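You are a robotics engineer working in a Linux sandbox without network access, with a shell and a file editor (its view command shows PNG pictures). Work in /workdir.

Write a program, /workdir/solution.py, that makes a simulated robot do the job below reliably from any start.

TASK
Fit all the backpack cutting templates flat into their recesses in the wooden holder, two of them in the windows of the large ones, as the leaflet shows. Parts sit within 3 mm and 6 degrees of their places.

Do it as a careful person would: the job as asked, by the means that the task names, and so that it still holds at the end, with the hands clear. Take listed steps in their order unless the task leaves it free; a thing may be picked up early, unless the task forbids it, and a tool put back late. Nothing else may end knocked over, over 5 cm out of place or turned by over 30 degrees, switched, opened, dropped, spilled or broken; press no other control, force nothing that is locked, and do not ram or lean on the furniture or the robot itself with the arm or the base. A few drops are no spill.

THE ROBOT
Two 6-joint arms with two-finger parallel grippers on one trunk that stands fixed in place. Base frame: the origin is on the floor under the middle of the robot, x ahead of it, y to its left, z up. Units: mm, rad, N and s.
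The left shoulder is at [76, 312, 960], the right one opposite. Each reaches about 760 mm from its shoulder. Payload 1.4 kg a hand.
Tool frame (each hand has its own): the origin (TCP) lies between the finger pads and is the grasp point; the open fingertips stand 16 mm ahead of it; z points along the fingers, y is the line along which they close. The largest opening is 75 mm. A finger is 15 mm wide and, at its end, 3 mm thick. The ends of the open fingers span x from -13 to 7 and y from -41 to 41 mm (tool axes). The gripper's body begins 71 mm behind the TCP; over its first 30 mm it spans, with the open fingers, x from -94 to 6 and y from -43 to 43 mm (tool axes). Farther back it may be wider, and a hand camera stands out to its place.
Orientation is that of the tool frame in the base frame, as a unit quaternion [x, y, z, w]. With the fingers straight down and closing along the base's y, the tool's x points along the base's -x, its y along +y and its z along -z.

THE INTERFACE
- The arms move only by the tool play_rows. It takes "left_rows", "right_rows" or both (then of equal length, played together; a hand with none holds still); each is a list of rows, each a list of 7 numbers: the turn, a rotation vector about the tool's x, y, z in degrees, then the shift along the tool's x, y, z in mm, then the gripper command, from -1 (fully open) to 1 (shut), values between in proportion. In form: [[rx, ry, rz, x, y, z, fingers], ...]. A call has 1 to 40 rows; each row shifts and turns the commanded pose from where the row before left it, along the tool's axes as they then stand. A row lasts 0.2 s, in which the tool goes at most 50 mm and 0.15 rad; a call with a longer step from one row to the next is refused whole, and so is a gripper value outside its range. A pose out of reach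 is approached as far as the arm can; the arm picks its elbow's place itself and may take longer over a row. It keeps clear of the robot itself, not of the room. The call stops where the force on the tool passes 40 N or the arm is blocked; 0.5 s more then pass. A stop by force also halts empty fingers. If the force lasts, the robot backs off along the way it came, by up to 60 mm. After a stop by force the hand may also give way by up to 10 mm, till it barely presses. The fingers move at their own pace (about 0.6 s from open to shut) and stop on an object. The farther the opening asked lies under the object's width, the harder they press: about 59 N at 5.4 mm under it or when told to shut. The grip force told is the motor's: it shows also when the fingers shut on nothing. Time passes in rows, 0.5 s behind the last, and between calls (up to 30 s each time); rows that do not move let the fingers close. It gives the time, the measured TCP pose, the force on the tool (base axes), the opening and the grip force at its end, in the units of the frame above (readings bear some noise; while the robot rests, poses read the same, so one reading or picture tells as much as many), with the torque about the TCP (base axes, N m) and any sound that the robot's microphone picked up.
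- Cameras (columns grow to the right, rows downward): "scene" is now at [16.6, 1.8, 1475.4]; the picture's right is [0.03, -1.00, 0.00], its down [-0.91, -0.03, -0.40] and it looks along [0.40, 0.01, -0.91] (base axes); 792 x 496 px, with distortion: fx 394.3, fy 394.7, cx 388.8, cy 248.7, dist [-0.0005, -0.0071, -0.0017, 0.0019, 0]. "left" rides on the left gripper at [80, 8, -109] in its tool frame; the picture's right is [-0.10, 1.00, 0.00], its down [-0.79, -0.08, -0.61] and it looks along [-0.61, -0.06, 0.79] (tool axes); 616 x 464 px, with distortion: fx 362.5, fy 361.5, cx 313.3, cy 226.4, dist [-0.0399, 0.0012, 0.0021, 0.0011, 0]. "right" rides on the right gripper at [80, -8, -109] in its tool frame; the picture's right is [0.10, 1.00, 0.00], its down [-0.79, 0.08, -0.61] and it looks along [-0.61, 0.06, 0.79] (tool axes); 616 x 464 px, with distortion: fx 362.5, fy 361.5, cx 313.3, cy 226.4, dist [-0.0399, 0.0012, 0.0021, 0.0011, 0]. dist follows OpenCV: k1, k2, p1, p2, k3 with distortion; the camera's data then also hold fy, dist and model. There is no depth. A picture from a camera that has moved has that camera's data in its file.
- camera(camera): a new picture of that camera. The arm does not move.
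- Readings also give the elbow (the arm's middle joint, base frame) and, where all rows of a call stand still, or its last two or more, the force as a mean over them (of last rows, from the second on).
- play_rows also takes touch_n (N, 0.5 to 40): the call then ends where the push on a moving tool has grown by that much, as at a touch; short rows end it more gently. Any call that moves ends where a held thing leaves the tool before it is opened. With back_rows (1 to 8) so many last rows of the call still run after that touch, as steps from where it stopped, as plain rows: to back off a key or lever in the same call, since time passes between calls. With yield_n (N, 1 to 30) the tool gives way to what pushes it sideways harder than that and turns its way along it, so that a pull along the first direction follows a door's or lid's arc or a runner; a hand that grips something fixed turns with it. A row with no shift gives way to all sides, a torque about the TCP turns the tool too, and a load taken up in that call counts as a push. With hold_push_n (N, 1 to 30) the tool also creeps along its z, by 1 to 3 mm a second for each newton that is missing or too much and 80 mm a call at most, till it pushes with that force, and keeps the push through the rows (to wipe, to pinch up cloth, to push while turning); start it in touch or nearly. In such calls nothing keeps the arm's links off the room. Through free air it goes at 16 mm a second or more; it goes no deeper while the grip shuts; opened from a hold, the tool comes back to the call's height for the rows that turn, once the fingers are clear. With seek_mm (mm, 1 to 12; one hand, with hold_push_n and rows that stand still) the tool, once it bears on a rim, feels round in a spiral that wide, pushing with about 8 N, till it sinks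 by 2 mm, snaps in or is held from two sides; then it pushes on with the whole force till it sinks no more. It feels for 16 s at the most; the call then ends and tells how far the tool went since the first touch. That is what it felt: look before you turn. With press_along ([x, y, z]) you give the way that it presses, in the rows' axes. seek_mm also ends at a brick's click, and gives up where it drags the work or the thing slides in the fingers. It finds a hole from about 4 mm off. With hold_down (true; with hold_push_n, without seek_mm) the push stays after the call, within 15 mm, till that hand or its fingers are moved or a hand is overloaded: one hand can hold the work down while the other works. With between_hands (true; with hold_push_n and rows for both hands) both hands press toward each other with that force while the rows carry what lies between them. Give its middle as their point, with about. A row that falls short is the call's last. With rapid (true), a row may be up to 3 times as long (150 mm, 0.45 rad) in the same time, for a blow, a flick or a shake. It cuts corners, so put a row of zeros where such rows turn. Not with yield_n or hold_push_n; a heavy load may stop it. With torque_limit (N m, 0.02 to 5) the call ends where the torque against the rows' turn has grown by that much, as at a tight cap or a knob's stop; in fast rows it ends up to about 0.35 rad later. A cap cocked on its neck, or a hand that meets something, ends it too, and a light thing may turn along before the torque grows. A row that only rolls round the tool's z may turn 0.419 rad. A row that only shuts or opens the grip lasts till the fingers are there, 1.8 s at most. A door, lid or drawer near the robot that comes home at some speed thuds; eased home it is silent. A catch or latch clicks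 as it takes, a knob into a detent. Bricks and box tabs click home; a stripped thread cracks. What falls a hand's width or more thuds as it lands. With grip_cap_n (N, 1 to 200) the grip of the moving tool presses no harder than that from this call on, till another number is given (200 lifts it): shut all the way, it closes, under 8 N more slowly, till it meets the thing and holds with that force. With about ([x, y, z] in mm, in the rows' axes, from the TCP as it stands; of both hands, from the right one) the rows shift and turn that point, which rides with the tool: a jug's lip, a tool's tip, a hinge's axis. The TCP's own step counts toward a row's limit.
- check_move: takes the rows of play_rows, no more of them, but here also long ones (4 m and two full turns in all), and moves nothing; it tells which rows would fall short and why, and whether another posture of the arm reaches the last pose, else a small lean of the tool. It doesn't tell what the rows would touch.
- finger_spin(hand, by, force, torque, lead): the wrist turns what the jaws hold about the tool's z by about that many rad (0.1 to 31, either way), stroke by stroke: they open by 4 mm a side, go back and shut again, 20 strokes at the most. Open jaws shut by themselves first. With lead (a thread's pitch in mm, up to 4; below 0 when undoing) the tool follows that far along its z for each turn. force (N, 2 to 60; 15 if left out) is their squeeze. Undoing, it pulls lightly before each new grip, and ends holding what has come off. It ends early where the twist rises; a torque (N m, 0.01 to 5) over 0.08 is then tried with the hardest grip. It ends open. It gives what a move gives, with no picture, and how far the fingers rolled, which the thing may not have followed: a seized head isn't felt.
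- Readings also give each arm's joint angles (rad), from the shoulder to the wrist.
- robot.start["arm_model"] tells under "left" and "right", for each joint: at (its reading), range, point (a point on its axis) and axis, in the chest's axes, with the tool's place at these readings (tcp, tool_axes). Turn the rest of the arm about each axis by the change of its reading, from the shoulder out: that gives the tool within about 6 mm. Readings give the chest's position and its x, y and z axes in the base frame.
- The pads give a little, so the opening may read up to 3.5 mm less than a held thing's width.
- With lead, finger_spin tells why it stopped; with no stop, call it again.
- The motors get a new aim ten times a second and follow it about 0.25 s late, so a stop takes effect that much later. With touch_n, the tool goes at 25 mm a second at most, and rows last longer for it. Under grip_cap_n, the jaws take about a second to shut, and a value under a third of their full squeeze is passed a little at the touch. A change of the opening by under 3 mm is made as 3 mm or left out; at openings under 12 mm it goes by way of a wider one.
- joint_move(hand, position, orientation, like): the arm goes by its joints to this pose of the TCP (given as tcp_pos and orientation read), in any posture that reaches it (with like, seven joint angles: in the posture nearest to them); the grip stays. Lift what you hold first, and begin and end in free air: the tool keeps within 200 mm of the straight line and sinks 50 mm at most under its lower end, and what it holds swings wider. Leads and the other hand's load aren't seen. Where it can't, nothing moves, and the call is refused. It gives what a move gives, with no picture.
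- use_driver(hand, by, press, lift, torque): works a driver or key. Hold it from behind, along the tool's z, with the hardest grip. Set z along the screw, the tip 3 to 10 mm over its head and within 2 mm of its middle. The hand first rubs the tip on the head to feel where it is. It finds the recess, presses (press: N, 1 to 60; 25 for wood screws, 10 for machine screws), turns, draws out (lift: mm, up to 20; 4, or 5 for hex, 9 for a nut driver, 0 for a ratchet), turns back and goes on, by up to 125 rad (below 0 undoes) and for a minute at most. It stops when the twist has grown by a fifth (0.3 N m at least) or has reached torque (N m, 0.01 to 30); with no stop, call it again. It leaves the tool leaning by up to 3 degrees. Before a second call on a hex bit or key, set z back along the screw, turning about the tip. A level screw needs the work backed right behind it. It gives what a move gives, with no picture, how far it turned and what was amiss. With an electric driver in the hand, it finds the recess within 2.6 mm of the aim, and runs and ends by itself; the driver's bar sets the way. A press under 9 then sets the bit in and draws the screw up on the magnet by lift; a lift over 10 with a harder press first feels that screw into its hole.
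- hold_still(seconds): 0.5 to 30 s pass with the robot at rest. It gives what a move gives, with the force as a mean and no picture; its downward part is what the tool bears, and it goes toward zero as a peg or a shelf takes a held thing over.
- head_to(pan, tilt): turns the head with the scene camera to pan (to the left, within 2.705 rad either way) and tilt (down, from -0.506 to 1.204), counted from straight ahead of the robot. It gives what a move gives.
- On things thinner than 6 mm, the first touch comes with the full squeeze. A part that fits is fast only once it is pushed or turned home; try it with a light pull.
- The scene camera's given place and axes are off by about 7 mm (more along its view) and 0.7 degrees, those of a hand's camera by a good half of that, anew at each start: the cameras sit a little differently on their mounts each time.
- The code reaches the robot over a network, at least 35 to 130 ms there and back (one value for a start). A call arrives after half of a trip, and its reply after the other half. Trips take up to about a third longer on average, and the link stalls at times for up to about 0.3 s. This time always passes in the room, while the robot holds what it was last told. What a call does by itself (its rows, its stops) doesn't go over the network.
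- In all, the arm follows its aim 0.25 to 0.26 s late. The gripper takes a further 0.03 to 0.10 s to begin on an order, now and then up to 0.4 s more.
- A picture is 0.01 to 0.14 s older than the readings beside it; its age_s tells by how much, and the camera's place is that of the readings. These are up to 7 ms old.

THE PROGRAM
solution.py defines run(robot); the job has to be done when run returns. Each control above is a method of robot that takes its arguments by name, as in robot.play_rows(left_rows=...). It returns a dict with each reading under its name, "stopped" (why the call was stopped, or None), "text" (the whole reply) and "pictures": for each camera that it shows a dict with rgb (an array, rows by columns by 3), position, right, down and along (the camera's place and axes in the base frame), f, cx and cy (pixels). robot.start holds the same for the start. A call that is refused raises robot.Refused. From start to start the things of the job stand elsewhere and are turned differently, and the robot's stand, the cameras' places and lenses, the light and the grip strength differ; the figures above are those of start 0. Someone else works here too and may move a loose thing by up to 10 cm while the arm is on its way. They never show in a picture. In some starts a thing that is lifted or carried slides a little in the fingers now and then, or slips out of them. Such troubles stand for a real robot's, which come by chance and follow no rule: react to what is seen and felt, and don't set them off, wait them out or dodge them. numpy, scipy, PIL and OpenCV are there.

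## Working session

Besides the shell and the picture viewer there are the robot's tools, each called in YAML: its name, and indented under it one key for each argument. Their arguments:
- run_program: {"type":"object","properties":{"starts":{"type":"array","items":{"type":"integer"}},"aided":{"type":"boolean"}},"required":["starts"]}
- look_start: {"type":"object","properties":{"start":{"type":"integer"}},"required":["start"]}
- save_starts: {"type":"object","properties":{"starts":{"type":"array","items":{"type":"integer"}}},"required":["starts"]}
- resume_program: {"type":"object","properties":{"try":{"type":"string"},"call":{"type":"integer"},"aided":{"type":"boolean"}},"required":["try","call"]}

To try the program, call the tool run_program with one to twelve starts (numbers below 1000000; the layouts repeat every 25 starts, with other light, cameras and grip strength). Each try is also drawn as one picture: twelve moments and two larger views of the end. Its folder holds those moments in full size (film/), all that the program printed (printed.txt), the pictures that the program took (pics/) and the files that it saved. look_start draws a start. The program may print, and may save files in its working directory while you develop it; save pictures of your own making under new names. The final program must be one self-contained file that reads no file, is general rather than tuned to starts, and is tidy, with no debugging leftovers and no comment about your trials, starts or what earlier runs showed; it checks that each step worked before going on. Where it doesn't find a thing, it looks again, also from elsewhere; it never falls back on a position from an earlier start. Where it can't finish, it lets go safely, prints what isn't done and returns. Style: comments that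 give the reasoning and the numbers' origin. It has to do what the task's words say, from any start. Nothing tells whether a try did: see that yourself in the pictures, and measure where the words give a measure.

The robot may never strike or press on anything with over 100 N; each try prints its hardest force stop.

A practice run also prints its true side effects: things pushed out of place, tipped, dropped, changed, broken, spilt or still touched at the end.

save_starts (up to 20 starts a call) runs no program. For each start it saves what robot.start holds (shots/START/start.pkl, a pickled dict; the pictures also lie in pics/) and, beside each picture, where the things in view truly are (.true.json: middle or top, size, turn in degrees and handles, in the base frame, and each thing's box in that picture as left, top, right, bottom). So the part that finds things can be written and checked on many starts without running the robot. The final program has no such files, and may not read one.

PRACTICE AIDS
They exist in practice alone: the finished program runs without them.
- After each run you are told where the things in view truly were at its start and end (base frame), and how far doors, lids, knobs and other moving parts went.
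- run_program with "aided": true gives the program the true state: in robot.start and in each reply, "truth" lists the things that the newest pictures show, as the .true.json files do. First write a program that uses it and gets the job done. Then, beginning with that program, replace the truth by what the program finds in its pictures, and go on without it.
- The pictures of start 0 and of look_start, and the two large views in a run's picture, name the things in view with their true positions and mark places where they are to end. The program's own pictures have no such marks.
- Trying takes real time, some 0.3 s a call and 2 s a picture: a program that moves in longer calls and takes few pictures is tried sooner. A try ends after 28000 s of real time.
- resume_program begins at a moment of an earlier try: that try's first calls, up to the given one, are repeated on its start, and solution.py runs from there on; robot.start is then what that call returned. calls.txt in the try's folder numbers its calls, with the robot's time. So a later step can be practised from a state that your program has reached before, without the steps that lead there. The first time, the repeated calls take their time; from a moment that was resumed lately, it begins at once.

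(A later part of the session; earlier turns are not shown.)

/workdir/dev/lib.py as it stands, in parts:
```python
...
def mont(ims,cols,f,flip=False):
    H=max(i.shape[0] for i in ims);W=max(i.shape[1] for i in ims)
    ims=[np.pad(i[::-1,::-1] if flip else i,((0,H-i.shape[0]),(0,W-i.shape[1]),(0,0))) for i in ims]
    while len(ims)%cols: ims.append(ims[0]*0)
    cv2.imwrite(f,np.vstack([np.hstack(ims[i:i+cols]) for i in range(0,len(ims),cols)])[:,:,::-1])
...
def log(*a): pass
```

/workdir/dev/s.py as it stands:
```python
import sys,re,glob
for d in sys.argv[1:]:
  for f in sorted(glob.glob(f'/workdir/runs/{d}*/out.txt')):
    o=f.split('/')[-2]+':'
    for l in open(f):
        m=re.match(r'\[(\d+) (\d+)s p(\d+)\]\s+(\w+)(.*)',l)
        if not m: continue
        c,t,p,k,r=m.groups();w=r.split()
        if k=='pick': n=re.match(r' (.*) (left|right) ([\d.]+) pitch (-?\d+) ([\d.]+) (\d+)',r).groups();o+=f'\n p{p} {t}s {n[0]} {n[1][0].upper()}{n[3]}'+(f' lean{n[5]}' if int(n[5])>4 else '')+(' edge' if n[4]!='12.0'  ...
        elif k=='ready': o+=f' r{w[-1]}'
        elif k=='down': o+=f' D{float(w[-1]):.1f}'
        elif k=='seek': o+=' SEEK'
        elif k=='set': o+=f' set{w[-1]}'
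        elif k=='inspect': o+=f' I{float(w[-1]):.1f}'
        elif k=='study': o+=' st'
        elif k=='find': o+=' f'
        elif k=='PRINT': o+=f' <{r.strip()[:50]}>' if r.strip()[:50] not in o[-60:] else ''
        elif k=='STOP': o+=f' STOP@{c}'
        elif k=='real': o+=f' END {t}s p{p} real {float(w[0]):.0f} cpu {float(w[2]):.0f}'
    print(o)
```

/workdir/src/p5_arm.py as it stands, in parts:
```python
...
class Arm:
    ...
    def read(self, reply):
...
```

```bash
cd /workdir; python dev/s.py 014; ls runs/014_start4 runs/014_start4/pics | head -30; head -30 runs/014_start4/calls.txt; cat runs/014_start4/printed.txt | head -30
```

```text
014_start15: st
 p24 174s front panel R0: r1.0 r0.5 D-0.5 I-0.3
 p31 209s back panel L0: set0
 p34 249s back panel R0: r0.4 D1.1 SEEK D-0.0 I-0.2
 p41 306s lash patch R-7: r0.7 D0.2 I0.1
 p47 348s front pocket R0: r1.4 r1.2 r1.1 D-0.3 I-0.3
 p55 391s left gusset R23: r0.8 D5.6 SEEK D-0.2 I-0.2
 p62 450s right gusset R0: r0.4 D0.3 I0.1
 p68 478s left strap L23: r0.8 D-0.1 I-0.0
 p74 514s right strap R0: r3.5 r0.7 D0.3 I0.4
 p81 558s handle R23: <handle: the fingers missed it>
 p82 578s handle R23: r2.0 r0.6 D-0.4 I-0.4
 p89 617s side pocket R0: r1.0 r2.5 r1.5 D0.8 SEEK D-0.0 I-0.1
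 p98 678s bag floor L-15: r1.3 r1.6 r1.8 D1.2 SEEK D0.1 I-0.5 I-0.5 I-0.6 I-0.3 I-0.5 I0.1 I-0.1 I-0.0 I-0.2 I-0.4 I-0.0 I-0.5 <All templates are in place.> END 849s p118 real 1432 cpu 156
014_start19: st st st st st
 p28 220s front panel R30: r0.4 D-0.0 I0.1
 p34 254s back panel L0: r1.7 r0.6 D0.0 I-0.1
 p41 302s lash patch R90 lean112 edge: set38
 p44 343s lash patch L0: r1.7 r1.0 r1.6 D1.9 SEEK D2.2 r1.5 r1.4 r1.8 D2.2 SEEK D1.8 r1.9 r1.5 r0.4 D1.7 SEEK D1.5 set0
 p66 518s lash patch L0: r1.8 r1.2 r2.1 D2.1 SEEK D2.0 r1.5 r1.8 r0.8 D1.2 SEEK D1.7 r1.5 r1.3 r0.7 D1.8 SEEK D1.5 set0
 p88 684s lash patch L0: r0.8 D1.7 SEEK D0.6 I0.5
 p95 738s front pocket R-7: r1.1 r0.5 D-0.3 I-0.4
 p102 782s left gusset R0: set0
 p105 812s left gusset L0: r1.6 r0.8 D6.7 SEEK D6.7 r1.2 r1.5 r1.0 D0.3 I-0.1
 p118 899s right gusset L23: r3.1 r1.7 r1.3 D-0.1 I-0.1 st st st st st
 p131 984s left strap L105 lean117: set118
 p134 1017s left strap L90 lean118: <left strap: it lies otherwise than thought> st st st
 p138 1039s left strap L82 lean94: set29
 p141 1077s left strap L0: r1.4 r1.4 r0.7 D-0.2 I-0.3
 p149 1123s right strap R0: r0.6 r1.8 r1.2 D-0.3 I-0.4
 p157 1177s handle L0: r0.7 D6.0 STOP@575 SEEK D0.5 I-0.5
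 p164 1227s side pocket L-22: r2.3 r1.6 r2.1 D-0.2 I0.2
 p172 1278s bag floor L0: r1.4 r2.1 r0.7 D0.9 SEEK D0.2 I-0.2 I-0.1 I-0.1 I0.1 I-0.3 I-0.0 I-0.1 I-0.0 I-0.2 I-0.3 I0.1 I-0.3 <All templates are in place.> END 1417s p192 real 2255 cpu 245
014_start4: st st st st st st st
 p30 248s front panel R-7: r1.1 r0.5 r2.2 D0.1 I0.1
 p38 297s back panel L30: set0
 p41 335s back panel R-7: r2.1 r1.1 r1.7 D2.5 SEEK D-0.3 I0.3
 p50 410s lash patch R90 lean115: set33
 p53 451s lash patch R23: r1.1 r2.3 r0.2 D7.2 SEEK D13.0 r1.7 r1.3 r0.8 D17.2 SEEK D30.5 r1.7 r1.6 r1.1 D9.9 SEEK D17.5 set5
 p75 616s lash patch R23: r1.9 r1.3 r0.8 D12.6 SEEK D19.3 r1.7 r1.4 r1.3 D5.3 SEEK D8.1 r1.4 r1.2 r0.7 D6.9 SEEK D8.9 set4
 p97 773s lash patch R30: r1.7 r2.3 r0.4 D7.6 SEEK D17.4 r2.1 r4.2 r0.5 D11.6 SEEK D23.1 r1.1 r2.7 r1.7 D13.5 SEEK D18.9 set5
 p119 934s lash patch R30: r2.0 r1.1 r1.7 D8.4 SEEK D0.2 STOP@445 I-0.1
 p128 1000s front pocket R0: STOP@458 <front pocket: the right arm stopped: stopped in ro> st st st
 p134 1041s front pocket R0: r1.9 r3.0 r1.8 D-0.1 I-0.2
 p142 1094s left gusset R15: <left gusset: it lies otherwise than thought> st
 p144 1105s left gusset R30: r2.4 r4.8 r1.9 D9.7 SEEK D28.1 r2.7 r2.1 r2.1 D10.6 SEEK D11.0 r2.0 r4.0 r2.6 D13.3 SEEK D5.3 set4
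 p166 1291s left gusset R30: r4.0 r3.5 r2.7 D7.3 STOP@613 SEEK D0.1 I-0.3
 p175 1344s right gusset L53 lean23: set0
 p178 1384s right gusset R0: r2.4 r0.6 D-0.3 I-0.3
 p185 1430s left strap L30: r2.6 r2.9 r2.2 D0.2 I-0.4
 p193 1479s right strap R-15 lean21:
 p194 1492s right strap R0: set0
 p197 1521s right strap R0: r2.7 r1.8 r1.4 D0.1 I-0.1
 p205 1564s handle R30: r1.4 r1.8 r1.4 D4.5 SEEK D19.8 r8.6 r11.2 r1.8 D16.0 STOP@793 SEEK <handle: the holder was sought anew, 29 mm from its> set0
 p221 1703s handle R0: r0.3 D-0.1 I-0.3 f f f f f st st
 p234 1761s side pocket R0: r2.0 r2.1 r1.0 D2.1 SEEK D-0.0 I0.0
 p243 1827s bag floor L30: r1.1 r1.7 r1.5 D8.4 STOP@902 SEEK D-0.3 I-0.2 I-0.1 I-0.4 I-0.3 I-0.1 I-0.0 I-0.5 I-0.0 I-0.1 I-0.2 I0.1 I-0.3 <All templates are in place.> END 1952s p263 real 2993 cpu 354
014_start9: st st st st st st st st
 p31 248s front panel R30: r3.0 r2.5 r0.6 D-0.1 I-0.3
 p39 297s back panel L38: set0
 p42 337s back panel R30: r2.2 r2.2 r1.1 D-0.1 I-0.5
 p50 396s lash patch R38 lean51: r0.9 r1.6 r1.2 D0.3 I0.4
 p58 449s front pocket R23: r2.3 r2.4 r0.6 D-0.6 I-0.7
 p66 493s left gusset R38: set0
 p69 525s left gusset L30: r3.5 r0.8 D8.2 SEEK D8.1 r11.3 r3.8 r2.1 D1.4 SEEK D1.0 r1.6 r0.5 D0.9 SEEK D22.5 set4
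 p89 682s left gusset L30: r2.4 r1.8 r2.2 D0.7 SEEK D1.9 r3.5 r1.3 r1.1 D6.7 SEEK D-0.4 I-0.0
 p104 782s right gusset L38: set1
 p107 810s right gusset R30: r1.6 r0.7 D-0.1 I-0.0
 p114 856s left strap L0 lean13: set0
 p117 890s left strap L30: r0.8 D-0.2 I-0.1
 p123 918s right strap R38: set0
 p126 953s right strap R-15: r0.9 r1.0 r0.6 D-0.1 I-0.1 st st st st st st st st st st st st f st st st st f st st st st f st st st st <handle: no grasp reaches it> f st st f f f f st st
 p170 1261s side pocket R-22 lean39: r2.0 r2.0 r1.8 D1.6 SEEK D-0.3 I0.5
 p179 1326s bag floor L38: set0
 p182 1362s bag floor R0: r2.0 r2.5 r1.5 D0.1 I-0.1 I-0.3 I-0.4 I-0.3 I-0.1 I0.1 I0.0 I-0.1 I0.4 I-0.3 I-0.4 <handle: no grasp reaches it> I-0.3 I-0.3 I-0.2 I-0.1 I0.1 I-0.0 I-0.1 I0.2 I-0.2 I-0.4 <handle: no grasp reaches it> I-0.3 I-0.3 I-0.4 I-0.1 I0.0 I-0.1 I-0.1 I0.1 I-0.3 I-0.4 <Not in place: handle> END 1718s p220 real 2455 cpu 421
runs/014_start4:
calls.txt
film
film.png
log.pkl
out.txt
pics
printed.txt
solution.py

runs/014_start4/pics:
000_left.json
000_left.png
000_right.json
000_right.png
000_scene.json
000_scene.png
004_scene.json
004_scene.png
007_left.json
007_left.png
009_left.json
009_left.png
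012_left.json
012_left.png
014_left.json
014_left.png
017_left.json
017_left.png
021_right.json
1 1.0 s joint_move
2 1.9 s joint_move
3 3.0 s head_to
4 3.1 s camera
5 15.7 s play_rows
6 15.8 s camera
7 20.4 s play_rows
8 20.5 s camera
9 25.6 s play_rows
10 25.6 s camera
11 29.2 s play_rows
12 29.3 s camera
13 32.1 s play_rows
14 32.1 s camera
15 38.2 s play_rows
16 43.1 s play_rows
17 43.2 s camera
18 48.6 s play_rows
19 48.6 s camera
20 54.6 s play_rows
21 54.7 s camera
22 58.9 s play_rows
23 59.0 s camera
24 62.1 s play_rows
25 62.2 s camera
26 65.3 s play_rows
27 65.3 s camera
28 80.1 s play_rows
29 80.2 s camera
30 95.0 s play_rows
front pocket: the right arm stopped: stopped in row 4 (right hand): the held thing left the tool; the commanded pose is now the measured one
left gusset: it lies otherwise than thought
handle: the holder was sought anew, 29 mm from its place
All templates are in place.
```

```bash
cd /workdir; sed -n 60,330p runs/014_start4/out.txt | cut -c1-230
```

```text
[42 162s p19]   survey lash patch 0.18 94
[42 162s p19]   survey right gusset 0.27 22
[44 169s p20]   survey lash patch 0.19 106
[44 169s p20]   survey right gusset 0.6 23
[46 177s p21]   survey lash patch 0.18 134
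[46 177s p21]   survey right gusset 0.35 23
[46 177s p21]   survey left strap 0.39 0
[48 184s p22]   survey lash patch 0.2 0
[48 184s p22]   survey left strap 0.84 0
[50 190s p23]   survey lash patch 0.21 122
[53 200s p24]   study lash patch 0.44 (array([ 436.23, -507.34,  746.18]), 113)
[55 206s p25]   study lash patch 0.29 (array([ 431.65, -514.12,  749.56]), 118)
[55 206s p25]   agree [0.44, 0.29] [113, 112]
[57 214s p26]   study lash patch 0.48 (array([ 438.63, -502.65,  748.53]), 133)
[57 214s p26]   agree [0.44, 0.44, 0.29] [113, 116, 112]
[60 228s p27]   study right gusset 0.53 (array([644.45, 239.09, 744.47]), 23)
[62 232s p28]   study right gusset 0.51 (array([646.32, 238.02, 743.92]), 23)
[62 232s p28]   agree [0.53, 0.52] [23, 23]
[65 244s p29]   study right strap 0.49 (array([ 563.81, -490.45,  742.5 ]), 22)
[67 248s p30]   study right strap 0.77 (array([ 560.47, -490.09,  744.05]), 21)
[67 248s p30]   agree [0.77, 0.49] [21, 22]
[67 248s p30] pick front panel right 2.1 pitch -7 12.0 0
[69 258s p31]   again 0.86 [-1.98  2.3   1.3  -0.21 -0.1   0.  ] 0 False
[73 265s p31]   grip [-0.24 -0.95 -0.78 -0.06  0.09  0.06] 11.5
[75 267s p32]   held [0.63, 0.64] [ 0.4   0.16 -0.23 -0.07 -0.52 -2.79] 11.5
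[77 270s p33]   held [0.62, 0.62] [-0.31  0.    0.37 -0.08  0.61 -0.  ] 11.5
[77 270s p33]   holder 0.71 [-4.62  2.42  1.12  0.12  0.23  0.21]
[82 277s p34]   held [0.71, 0.71] [-0.1  -0.15  0.12 -0.37  0.3   0.28] 11.5
[82 277s p34]   holder 0.68 [-4.4   2.71  1.18  0.27  0.16  0.01]
[82 277s p34]   ready [-0.69 -0.6   9.5  -0.65  0.31  0.39] 1.1
[87 283s p35]   held [0.71, 0.71] [ 0.16 -0.14 -0.51 -0.19 -0.13  0.14] 11.5
[87 283s p35]   holder 0.68 [-4.72  2.4   1.4   0.24  0.2   0.1 ]
[87 283s p35]   ready [ 0.44  0.15  6.44 -0.36 -0.16  0.02] 0.5
[92 290s p36]   held [0.6, 0.6] [ 0.01 -0.04 -0.11 -0.15 -0.01 -0.05] 11.5
[92 290s p36]   holder 0.69 [-4.14  2.28  1.    0.31  0.2   0.12]
[92 290s p36]   ready [-1.49  1.48 11.25  0.06  0.08 -0.04] 2.2
[94 292s p37]   held [0.7, 0.7] [-0.47  0.21  0.03  0.21  2.14  0.13] 11.5
[94 292s p37]   holder 0.68 [-5.03  1.59  0.51  0.11  0.18  0.1 ]
[94 292s p37]   down [-0.02  0.53  1.77  0.22  1.88  0.39] 0.09
[98 297s p38]   holder 0.79 [-2.47  3.05  1.3   0.15  0.25  0.01]
[98 297s p38]   inspect front panel 0.74 0.81 marks 0.91 [0.28 0.43 0.95 0.07 1.   0.22] [-0.39  0.42  2.43  0.7   2.04  0.63] 0.1
[98 297s p38] pick back panel left 6.1 pitch 30 12.0 0
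[101 310s p39]   again 0.55 [-1.86 -0.92  0.85  0.01 -0.09 -0.19] 0.15 [ -1.75  35.91   0.81   0.14  -0.1  179.81]
[106 320s p39]   grip [-1.2  -1.2  -0.14  0.08 -0.23  0.07] 11.2
[108 322s p40]   held [0.62, 0.62] [ 0.03 -0.31  0.54 -0.14  0.01  0.42] 11.2
[108 322s p40] set down [-44.   -47.    17.93   0.     0.   150.  ] 0
[110 327s p41]   held [0.59, 0.59] [ 0.08  0.26  0.18  0.14 -0.03 -0.05] 11.2
[115 335s p41] pick back panel right 1.5 pitch -7 12.0 0
[118 347s p42]   again 0.71 [ 4.67  5.63  0.7  -0.06  0.    0.28] 0.08 [ 23.81  43.19 -35.61   0.01  -0.03  71.77]
[121 355s p42]   grip [ 0.05  0.91 -0.18 -0.3   0.01 -0.15] 11.2
[123 357s p43]   held [0.2, 0.54] [ -2.93  -4.39  -8.33 -11.6    8.38   8.45] 11.2
[125 365s p44]   held [0.67, 0.71] [ 1.08  0.27 -2.51 -0.27  0.54 -3.16] 11.2
[125 365s p44]   holder 0.78 [-2.04  1.93  2.9   0.57 -0.08  0.24]
[130 372s p45]   held [0.64, 0.64] [ 0.17  0.37 -0.45  0.26  0.17 -0.17] 11.2
[130 372s p45]   holder 0.8 [-2.54  1.74  2.52  0.52  0.05  0.18]
[130 372s p45]   ready [-1.31  1.53 11.87  0.36  0.25 -0.1 ] 2.1
[135 378s p46]   held [0.6, 0.6] [ 0.03 -0.01  0.01  0.21 -0.02  0.03] 11.2
[135 378s p46]   holder 0.8 [-1.59  1.37  2.61  0.57 -0.08  0.13]
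[135 378s p46]   ready [-0.65 -0.74  8.84 -0.05 -0.06  0.1 ] 1.1
[140 384s p47]   held [0.59, 0.6] [-0.06  0.1   0.35  0.2  -0.    0.06] 11.2
[140 384s p47]   holder 0.8 [-1.91  0.95  2.74  0.42 -0.23  0.17]
[140 384s p47]   ready [-0.45 -1.53  9.17 -0.07 -0.07  0.08] 1.7
[142 386s p48]   held [0.64, 0.66] [-0.04  0.33 -0.16  0.79 -0.21  0.12] 11.2
[142 386s p48]   holder 0.8 [-0.65  1.78  2.29  0.45 -0.01 -0.01]
[142 386s p48]   down [-1.49 -0.36  4.39  0.88 -0.18  0.21] 2.47
[143 405s p48]   seek 
[144 405s p49]   held [0.59, 0.63] [-0.69 -1.7   0.89 -0.76  0.66  0.27] 11.2
[144 405s p49]   holder 0.72 [-0.71  2.41 -0.91  0.29  0.24 -0.16]
[144 405s p49]   down [ 0.21 -0.14 -1.56  4.03 -2.09  0.52] -0.31
[148 410s p50]   holder 0.78 [-2.12  1.37  2.44  0.62  0.01  0.14]
[148 410s p50]   inspect back panel 0.6 0.65 marks 0.5 [-0.72 -0.3   1.15  0.11  0.16 -0.34] [-0.23 -1.27 -1.54  4.24 -1.42  0.28] 0.29
[148 410s p50] pick lash patch right 8.7 pitch 90 12.0 115
[152 422s p51]   again 0.39 [ 1.23 -0.89  2.47 -0.56 -0.56 -0.2 ] 0.39 [ 1.45 -1.04  2.61 -0.55 -0.51 -0.12]
[157 434s p51]   grip [ 0.52  0.57  2.72 -0.01  0.26 -0.02] 11.2
[159 436s p52]   held [0.82, 0.82] [ 1.22 -1.   -1.82 -0.31 -0.09  0.06] 11.2
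[159 436s p52] set down [328. -95.   0.   0.   0.  60.] 33
[161 443s p53]   held [0.62, 0.75] [ 3.94 -2.63  3.17  0.11  0.02 -0.6 ] 11.2
[166 451s p53] pick lash patch right 2.8 pitch 23 12.0 0
[168 455s p54]   again 0.49 [-1.45 -1.72 -1.82 -0.02 -0.05 -0.21] 0.47 [-1.38 -1.68 -1.89 -0.07 -0.09 -0.2 ]
[173 467s p54]   grip [-0.29 -0.13 -0.1   0.13 -0.1  -0.2 ] 11.2
[175 470s p55]   held [0.56, 0.6] [ 0.23  0.36  0.18 -0.18  0.38  0.56] 11.2
[177 475s p56]   held [0.54, 0.56] [-0.41 -0.32 -0.12 -0.24  0.14  0.66] 11.2
[177 475s p56]   wide holder 0.4562651053134 0.7201669650009821
[177 475s p56]   holder 0.72 [-4.9   3.57  1.88  0.4  -0.07  0.06]
[177 475s p56]   host 0.77 [-0.53 -0.31 -0.01  0.    0.02 -0.05]
[182 482s p57]   held [0.62, 0.62] [-0.37 -0.27  0.45 -0.02  0.14 -1.12] 11.2
[182 482s p57]   holder 0.7 [-4.44  3.81  1.9   0.47  0.15 -0.09]
[182 482s p57]   host 0.73 [-0.53 -0.21 -0.02  0.    0.   -0.07]
[182 482s p57]   ready [ 0.76 -0.04 10.99 -0.11  0.   -1.24] 1.1
[187 488s p58]   held [0.63, 0.63] [-0.31 -0.19  0.27  0.02 -0.06 -0.4 ] 11.2
[187 488s p58]   holder 0.7 [-3.43  4.05  1.61  0.41  0.11 -0.2 ]
[187 488s p58]   host 0.74 [-0.54 -0.23 -0.02 -0.    0.01 -0.07]
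[187 488s p58]   ready [ 1.71  1.49  9.45  0.18 -0.34 -0.3 ] 2.3
[192 494s p59]   held [0.6, 0.6] [-0.11 -0.08  0.11  0.07 -0.14  0.2 ] 11.2
[192 494s p59]   wide holder 0.4724780241006846 0.7088746053174274
[192 494s p59]   holder 0.71 [-3.12  3.63  1.39  0.45  0.15 -0.28]
[192 494s p59]   host 0.76 [-0.57 -0.22 -0.04 -0.01  0.01 -0.03]
[192 494s p59]   ready [-0.    0.09  8.76 -0.1  -0.16  0.25] 0.2
[194 498s p60]   held [0.35, 0.44] [ 0.72  0.6   4.53 -0.1   0.04  0.64] 11.2
[194 498s p60]   holder 0.69 [-3.6   4.31  1.7   0.24  0.22 -0.05]
[194 498s p60]   host 0.75 [-0.62  0.38 -0.02 -0.   -0.02  0.12]
[194 498s p60]   down [-0.81  0.15  5.58  0.06 -0.03  0.26] 7.23
[195 515s p60]   seek 
[196 515s p61]   held [0.4, 0.44] [-0.03  0.27  0.76 -0.16  0.42  0.24] 11.2
[196 515s p61]   holder 0.65 [-4.72  0.73 -1.31 -0.15  0.3   0.04]
[196 515s p61]   host 0.71 [-0.59  0.78 -0.   -0.   -0.02 -0.05]
[196 515s p61]   down [ 0.05  0.81  5.56  1.29 -4.97 -0.83] 12.96
[199 518s p62]   held [0.41, 0.46] [-0.13  0.02  0.18  0.02  0.33 -0.79] 11.2
[199 518s p62]   holder 0.66 [-3.72  1.39  1.22  0.23  0.23 -0.08]
[199 518s p62]   host 0.75 [-0.48 -0.18  0.   -0.01  0.   -0.11]
[204 524s p63]   held [0.42, 0.58] [-0.81 -0.68 -4.75 -1.05  1.77 -0.6 ] 11.2
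[204 524s p63]   holder 0.69 [-3.13  3.24  1.16  0.41  0.16 -0.1 ]
[204 524s p63]   host 0.74 [-0.63 -0.12 -0.05 -0.01 -0.01  0.17]
[204 524s p63]   ready [-1.25  0.9   5.37 -1.01  1.65 -0.78] 1.7
[208 529s p64]   held [0.6, 0.64] [-0.52 -0.58 -0.14 -0.51  1.05  0.28] 11.2
[208 529s p64]   holder 0.68 [-1.94  2.99  1.3   0.39  0.18 -0.25]
[208 529s p64]   host 0.74 [-0.5  -0.02 -0.01 -0.01  0.01  0.25]
[208 529s p64]   ready [-0.67  1.    8.25 -0.47  1.09  0.35] 1.3
[213 535s p65]   held [0.56, 0.57] [-0.6  -0.34  0.23 -0.49  0.86  0.16] 11.2
[213 535s p65]   holder 0.67 [-2.13  2.55  0.96  0.37  0.18 -0.05]
[213 535s p65]   host 0.74 [-0.51 -0.03  0.01 -0.02  0.    0.28]
[213 535s p65]   ready [ 0.79  0.18 10.   -0.42  0.6   0.  ] 0.8
[215 537s p66]   held [0.57, 0.58] [-0.25 -0.23  0.05 -0.28  0.49 -0.15] 11.2
[215 537s p66]   holder 0.67 [-1.5   2.64  0.65  0.2   0.21 -0.16]
[215 537s p66]   host 0.72 [-0.53 -0.02 -0.   -0.03 -0.01  0.26]
[215 537s p66]   down [ 4.53  2.9   6.68  0.3  -0.57  0.  ] 17.23
[216 555s p66]   seek 
[217 555s p67]   held [0.48, 0.51] [ 0.27  0.15  0.24 -0.01 -0.15 -0.04] 11.2
[217 555s p67]   holder 0.59 [ 0.68  2.5  -2.32 -0.15  0.1  -0.33]
[217 555s p67]   host 0.63 [-0.1   0.58  0.07 -0.    0.02  0.21]
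[217 555s p67]   down [ 6.77  6.97  6.04  5.99 -6.07  0.89] 30.51
[220 558s p68]   held [0.31, 0.45] [ 0.31  0.37  5.02 -0.33  0.45  0.04] 11.2
[220 558s p68]   holder 0.62 [-0.77  2.28  0.69  0.32  0.34 -0.09]
[220 558s p68]   host 0.67 [ 0.25  0.15  0.06 -0.    0.02 -0.11]
[225 564s p69]   held [0.44, 0.44] [-0.28  0.13 -0.3   0.05 -0.01 -0.12] 11.2
[225 564s p69]   holder 0.64 [-1.94  2.79  1.16  0.4   0.15 -0.03]
[225 564s p69]   host 0.76 [ 0.08  0.65  0.15  0.    0.04 -0.3 ]
[225 564s p69]   ready [-1.53 -0.73  7.95  0.27  0.14  0.06] 1.7
[230 570s p70]   held [0.38, 0.57] [ 1.48  0.59 -5.6  -0.24 -0.16  0.67] 11.2
[230 570s p70]   holder 0.65 [-1.62  2.6   0.67  0.4   0.2   0.01]
[230 570s p70]   host 0.72 [ 0.17  0.55  0.1   0.01  0.03 -0.25]
[230 570s p70]   ready [ 1.15  0.81  4.66 -0.26 -0.07  0.61] 1.6
[235 576s p71]   held [0.57, 0.58] [-1.04 -0.78  0.36 -0.16  0.23 -0.97] 11.2
[235 576s p71]   holder 0.65 [-1.82  2.7   1.16  0.3   0.15 -0.08]
[235 576s p71]   host 0.7 [ 0.19  0.54  0.1   0.02  0.02 -0.24]
[235 576s p71]   ready [-0.83 -0.02  9.8  -0.12  0.09 -0.93] 1.1
[237 578s p72]   held [0.34, 0.48] [ 2.64  2.14  3.57  1.23 -1.94  1.02] 11.2
[237 578s p72]   holder 0.65 [-1.23  2.92  0.64  0.19  0.26 -0.03]
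[237 578s p72]   host 0.74 [ 0.03  0.71  0.12 -0.01  0.03 -0.13]
[237 578s p72]   down [ 1.53  2.42  3.71  1.04 -1.86  0.92] 9.89
[238 597s p72]   seek 
[239 597s p73]   held [0.44, 0.47] [-0.12  0.11  0.49 -0.02  0.1   0.77] 11.2
[239 597s p73]   holder 0.61 [-3.95  2.36 -1.79 -0.08  0.48  0.12]
[239 597s p73]   host 0.63 [-0.61  0.89  0.   -0.02 -0.    0.01]
[239 597s p73]   down [ 1.99  2.19  4.81  2.27 -5.66  0.93] 17.52
[242 600s p74]   held [0.46, 0.47] [-0.13 -0.    0.14 -0.06  0.34 -1.52] 11.2
[242 600s p74]   holder 0.56 [-2.73  4.11  0.64  0.26  0.34  0.21]
[242 600s p74]   host 0.7 [-0.64 -1.18 -0.06 -0.    0.   -0.22]
[243 602s p74] set down [292. -95.   0.   0.   0.  45.] 5
[245 608s p75]   held [0.21, 0.55] [-1.65 -1.34 -4.99 -2.05  4.1  -0.35] 11.2
[250 616s p75] pick lash patch right 2.8 pitch 23 12.0 0
[252 618s p76]   again 0.53 [-2.09 -1.79 -1.96 -0.04 -0.02  0.39] 0.53 [-2.09 -1.79 -1.97 -0.09 -0.04  0.42]
[255 628s p76]   grip [-0.92  0.4  -0.42 -0.04 -0.55  0.09] 11.2
[257 630s p77]   held [0.62, 0.62] [ 0.18  0.68 -0.26 -0.01  0.26  0.27] 11.2
[259 635s p78]   held [0.54, 0.56] [-0.27 -0.1   0.   -0.21  0.37 -0.48] 11.2
[259 635s p78]   wide holder 0.3375320135266194 0.7254439584176052
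[259 635s p78]   holder 0.73 [-4.75  6.36  1.5   0.39  0.01  0.09]
[259 635s p78]   host 0.77 [-0.47 -0.36  0.01 -0.01  0.01 -0.04]
[264 643s p79]   held [0.64, 0.64] [-0.95 -1.06  1.   -0.16  0.03 -0.07] 11.2
[264 643s p79]   holder 0.71 [ 0.37  0.7   2.11  0.43  0.12 -0.2 ]
[264 643s p79]   host 0.79 [-0.43 -0.33  0.03 -0.01  0.03  0.01]
[264 643s p79]   ready [-1.87 -0.1   7.6  -0.29  0.12  0.19] 1.9
[269 649s p80]   held [0.37, 0.48] [ 2.07  1.8   2.48 -0.74  1.34  0.27] 11.2
[269 649s p80]   holder 0.7 [ 0.8   0.41  2.38  0.41  0.08 -0.13]
[269 649s p80]   host 0.76 [-0.15 -0.41  0.11 -0.01  0.05  0.04]
[269 649s p80]   ready [ 0.17  1.29  2.85 -1.08  1.86  0.15] 1.3
[274 655s p81]   held [0.44, 0.62] [-2.76 -2.22 -2.    0.61 -1.29 -0.39] 11.2
[274 655s p81]   holder 0.7 [ 2.12 -1.64  1.38  0.43  0.15 -0.24]
[274 655s p81]   host 0.76 [-0.14 -0.42  0.13 -0.01  0.05  0.06]
[274 655s p81]   ready [-0.67  0.14  7.78  0.61 -1.33 -0.32] 0.8
[276 657s p82]   held [0.61, 0.6] [-0.32 -0.18  0.26 -0.01  0.17 -0.28] 11.2
[276 657s p82]   holder 0.7 [ 1.06 -0.62  1.5   0.43  0.1  -0.13]
[276 657s p82]   host 0.73 [-0.14 -0.44  0.13 -0.02  0.04  0.04]
[276 657s p82]   down [ 2.09  2.09  6.6   0.69 -0.9  -0.31] 12.62
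[277 674s p82]   seek 
[278 674s p83]   held [0.6, 0.6] [ 0.74  0.54 -0.17 -0.   -0.15  0.71] 11.2
[278 674s p83]   holder 0.65 [ 3.02 -3.76 -2.03 -0.23  0.02 -0.1 ]
[278 674s p83]   host 0.74 [-0.17 -0.02  0.04 -0.02  0.02  0.12]
[278 674s p83]   down [ 3.63  4.04  5.07  5.4  -7.03  0.06] 19.34
[281 677s p84]   held [0.33, 0.47] [ 0.23  0.3   4.39 -1.02  1.87  1.22] 11.2
[281 677s p84]   holder 0.65 [ 3.38 -2.2   0.89  0.35  0.24 -0.14]
[281 677s p84]   host 0.68 [ 0.1  -0.13  0.09 -0.01  0.03 -0.27]
[286 684s p85]   held [0.45, 0.47] [-0.8   0.03 -0.03 -0.07  0.25 -0.14] 11.2
[286 684s p85]   holder 0.67 [ 2.31 -1.59  1.44  0.27  0.15 -0.02]
[286 684s p85]   host 0.69 [ 0.2   0.31  0.14 -0.    0.02 -0.36]
[286 684s p85]   ready [-1.55 -0.6   9.14  0.2   0.23 -0.09] 1.7
[291 690s p86]   held [0.46, 0.48] [ 0.71 -0.06 -0.11  0.07 -0.39 -0.14] 11.2
[291 690s p86]   holder 0.67 [ 2.95 -1.46  1.2   0.33  0.23 -0.1 ]
[291 690s p86]   host 0.77 [-0.2   0.7   0.13  0.03  0.03 -0.68]
[291 690s p86]   ready [-1.18 -0.6   5.18 -0.03  0.02  0.18] 1.4
[296 696s p87]   held [0.43, 0.59] [-0.6  -0.52 -4.07  0.8  -1.37 -0.52] 11.2
[296 696s p87]   holder 0.68 [ 3.72 -1.21  1.26  0.29  0.12 -0.19]
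[296 696s p87]   host 0.76 [ 0.03  0.27  0.15  0.    0.04 -0.59]
[296 696s p87]   ready [ 0.23 -1.12  7.35  0.7  -1.57 -0.63] 1.3
[298 698s p88]   held [0.52, 0.53] [ 0.83  0.4  -0.38  0.24 -0.49 -0.37] 11.2
[298 698s p88]   holder 0.69 [ 3.26  0.02  1.03  0.26  0.09 -0.15]
[298 698s p88]   host 0.75 [ 0.06  0.46  0.15 -0.01  0.05 -0.48]
[298 698s p88]   down [-0.34  0.17  4.23  0.53 -0.64 -0.7 ] 5.32
[299 717s p88]   seek 
[300 717s p89]   held [0.3, 0.47] [ 0.36  0.44  3.72 -2.12  3.96  1.46] 11.2
[300 717s p89]   holder 0.65 [ 3.35 -0.94 -1.42 -0.03  0.26 -0.25]
[300 717s p89]   host 0.75 [-0.3   0.85  0.09 -0.03  0.02  0.11]
[300 717s p89]   down [ 0.32  0.6   4.49  0.51 -0.48  0.13] 8.1
[303 720s p90]   held [0.48, 0.49] [ 0.17  0.21  0.    0.06 -0.25 -0.29] 11.2
[303 720s p90]   holder 0.66 [ 3.57 -0.9   1.07  0.32  0.24 -0.2 ]
[303 720s p90]   host 0.62 [ 0.3  -0.09  0.05 -0.01  0.03 -0.12]
[308 726s p91]   held [0.46, 0.47] [-0.7  -0.04  0.06 -0.02  0.18 -0.76] 11.2
[308 726s p91]   holder 0.66 [ 3.3  -1.04  1.26  0.39  0.22 -0.04]
[308 726s p91]   host 0.66 [ 0.36  0.25  0.05  0.01  0.02 -0.1 ]
[308 726s p91]   ready [-1.11 -0.05  8.06  0.16  0.2  -0.82] 1.4
[313 732s p92]   held [0.43, 0.44] [-0.27 -0.1   0.13 -0.04  0.04 -0.05] 11.2
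[313 732s p92]   holder 0.66 [ 3.53 -1.05  1.16  0.37  0.15 -0.13]
[313 732s p92]   host 0.67 [ 0.41  0.1   0.06 -0.01  0.02 -0.05]
[313 732s p92]   ready [-1.19 -0.1   8.26  0.03  0.04 -0.03] 1.2
[315 734s p93]   held [0.46, 0.59] [ 0.56 -0.25 -4.36  0.81 -1.96  1.11] 11.2
[315 734s p93]   holder 0.66 [ 3.57 -1.26  1.28  0.34  0.15 -0.17]
[315 734s p93]   host 0.68 [ 0.4   0.17  0.07 -0.    0.01 -0.02]
[315 734s p93]   ready [ 0.3  -0.03  4.7   0.76 -1.93  1.24] 0.7
[317 736s p94]   held [0.53, 0.54] [-0.38 -0.26  0.23 -0.12  0.36 -0.67] 11.2
[317 736s p94]   holder 0.67 [ 2.82 -0.8   1.16  0.11  0.17 -0.1 ]
[317 736s p94]   host 0.67 [ 0.44  0.24  0.08  0.02  0.02 -0.02]
[317 736s p94]   down [ 0.28 -0.09  4.83  0.08 -0.23 -0.61] 6.93
[318 754s p94]   seek 
[319 754s p95]   held [0.3, 0.44] [ 1.76  1.33  2.78 -1.58  3.13  1.83] 11.2
[319 754s p95]   holder 0.63 [ 2.7  -1.56 -1.99 -0.14  0.19 -0.11]
[319 754s p95]   host 0.72 [-0.35  0.91  0.05 -0.01  0.01  0.03]
[319 754s p95]   down [ 1.74  1.25  3.7   1.02 -0.84  0.56] 8.89
[322 757s p96]   held [0.48, 0.49] [ 0.15  0.08  0.13  0.1  -0.22 -0.53] 11.2
[322 757s p96]   holder 0.64 [ 4.66 -0.21  0.84  0.21  0.29 -0.16]
[322 757s p96]   host 0.66 [ 0.32  0.08  0.06 -0.    0.02 -0.08]
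[323 759s p96] set down [280. -95.   0.   0.   0.  15.] 4
[325 765s p97]   held [0.19, 0.56] [-3.61 -2.31 -2.32  0.35  0.34 -0.74] 11.2
[330 773s p97] pick lash patch right 3.6 pitch 30 12.0 0
[332 776s p98]   again 0.29 [ 0.71  2.08 -1.68 -0.01  0.08  0.51] 0.28 [ 1.26  2.31 -2.08  0.08  0.03  0.65]
[335 785s p98]   grip [-0.73  0.79  0.69 -0.17 -0.16  0.11] 11.2
[337 787s p99]   held [0.59, 0.6] [-0.1   0.07  0.07 -0.21  0.38  0.69] 11.2
[339 792s p100]   held [0.44, 0.46] [ 0.31  0.25 -0.12  0.11 -0.2  -1.66] 11.2
[339 792s p100]   holder 0.67 [ 2.11 -1.3   1.07  0.3   0.12  0.08]
[339 792s p100]   host 0.61 [ 0.47  0.01  0.03 -0.    0.01 -0.08]
[344 798s p101]   held [0.63, 0.63] [-0.51 -0.48  0.14 -0.33  0.07 -0.  ] 11.2
[344 798s p101]   holder 0.64 [ 3.89 -0.6   0.94  0.4   0.19 -0.16]
[344 798s p101]   host 0.62 [ 0.43  0.06  0.06  0.    0.02 -0.08]
[344 798s p101]   ready [-1.25  1.15  9.31 -0.34  0.2   0.17] 1.7
[349 804s p102]   held [0.63, 0.63] [-0.22 -0.07  0.07  0.14 -0.35 -1.19] 11.2
[349 804s p102]   holder 0.65 [ 4.44 -0.83  0.92  0.41  0.12 -0.28]
[349 804s p102]   host 0.62 [ 0.41  0.06  0.06 -0.    0.03 -0.05]
[349 804s p102]   ready [-1.93  0.21  9.63  0.2  -0.04 -1.02] 2.3
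[354 811s p103]   held [0.56, 0.56] [-0.15 -0.07  0.12  0.09 -0.04 -0.34] 11.2
[354 811s p103]   holder 0.65 [ 4.06 -0.79  1.04  0.28  0.06 -0.22]
[354 811s p103]   host 0.62 [ 0.41  0.03  0.08 -0.    0.02 -0.07]
[354 811s p103]   ready [-0.21 -0.28 10.14 -0.08 -0.09 -0.27] 0.4
[356 813s p104]   held [0.57, 0.59] [ 0.98  0.52 -0.36 -0.01 -0.35  0.41] 11.2
[356 813s p104]   holder 0.65 [ 4.08 -0.73  0.48  0.11  0.19 -0.18]
[356 813s p104]   host 0.68 [0.33 0.36 0.1  0.01 0.03 0.08]
[356 813s p104]   down [ 0.43  0.46  4.22 -0.08 -0.71  0.29] 7.64
[357 831s p104]   seek 
[358 831s p105]   held [0.24, 0.38] [-0.27  0.25  6.81 -0.33  0.62  2.22] 11.2
[358 831s p105]   holder 0.6 [ 2.17 -0.92 -2.02 -0.01  0.35  0.01]
[358 831s p105]   host 0.67 [-0.37  1.    0.05 -0.02 -0.   -0.03]
[358 831s p105]   down [ 0.78  0.96  5.36  1.56 -4.07  1.77] 17.4
[361 834s p106]   held [0.41, 0.45] [-0.07  0.05  0.03 -0.04  0.37 -1.24] 11.2
```

```bash
cd /workdir; export OMP_NUM_THREADS=1 OPENBLAS_NUM_THREADS=1; cat > dev/rl.py <<'E'
exec(open('/workdir/dev/lib.py').read())
def load(run):
    L=pickle.load(open(f'/workdir/runs/{run}/log.pkl','rb'))
    for e in L:
        e['pic']['rgb']=cv2.imdecode(e['pic']['rgb'],1)
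    return {e['n']:e for e in L}
def crop(e,box=(200,120,420,330),sc=2):
    x0,y0,x1,y1=box
    im=cv2.resize(e['pic']['rgb'][y0:y1,x0:x1],None,fx=sc,fy=sc,interpolation=cv2.INTER_CUBIC)[::-1,::-1].copy()
    cv2.putText(im,str(e['n']),(5,20),0,.7,(255,255,0),2);return im
E
cat > dev/c1.py <<'E'
exec(open('/workdir/dev/rl.py').read())
L=load(sys.argv[1]); ns=[int(a) for a in sys.argv[2].split(',')]
box=eval(sys.argv[3]) if len(sys.argv)>3 else (220,110,420,290)
sc=float(sys.argv[4]) if len(sys.argv)>4 else 2.4
mont([crop(L[n],box,sc) for n in ns],3,'/workdir/v/c1.png')
E
python dev/c1.py 014_start4 59,60,61,62,65,66,67,81,82
```

```text
(no output)
```

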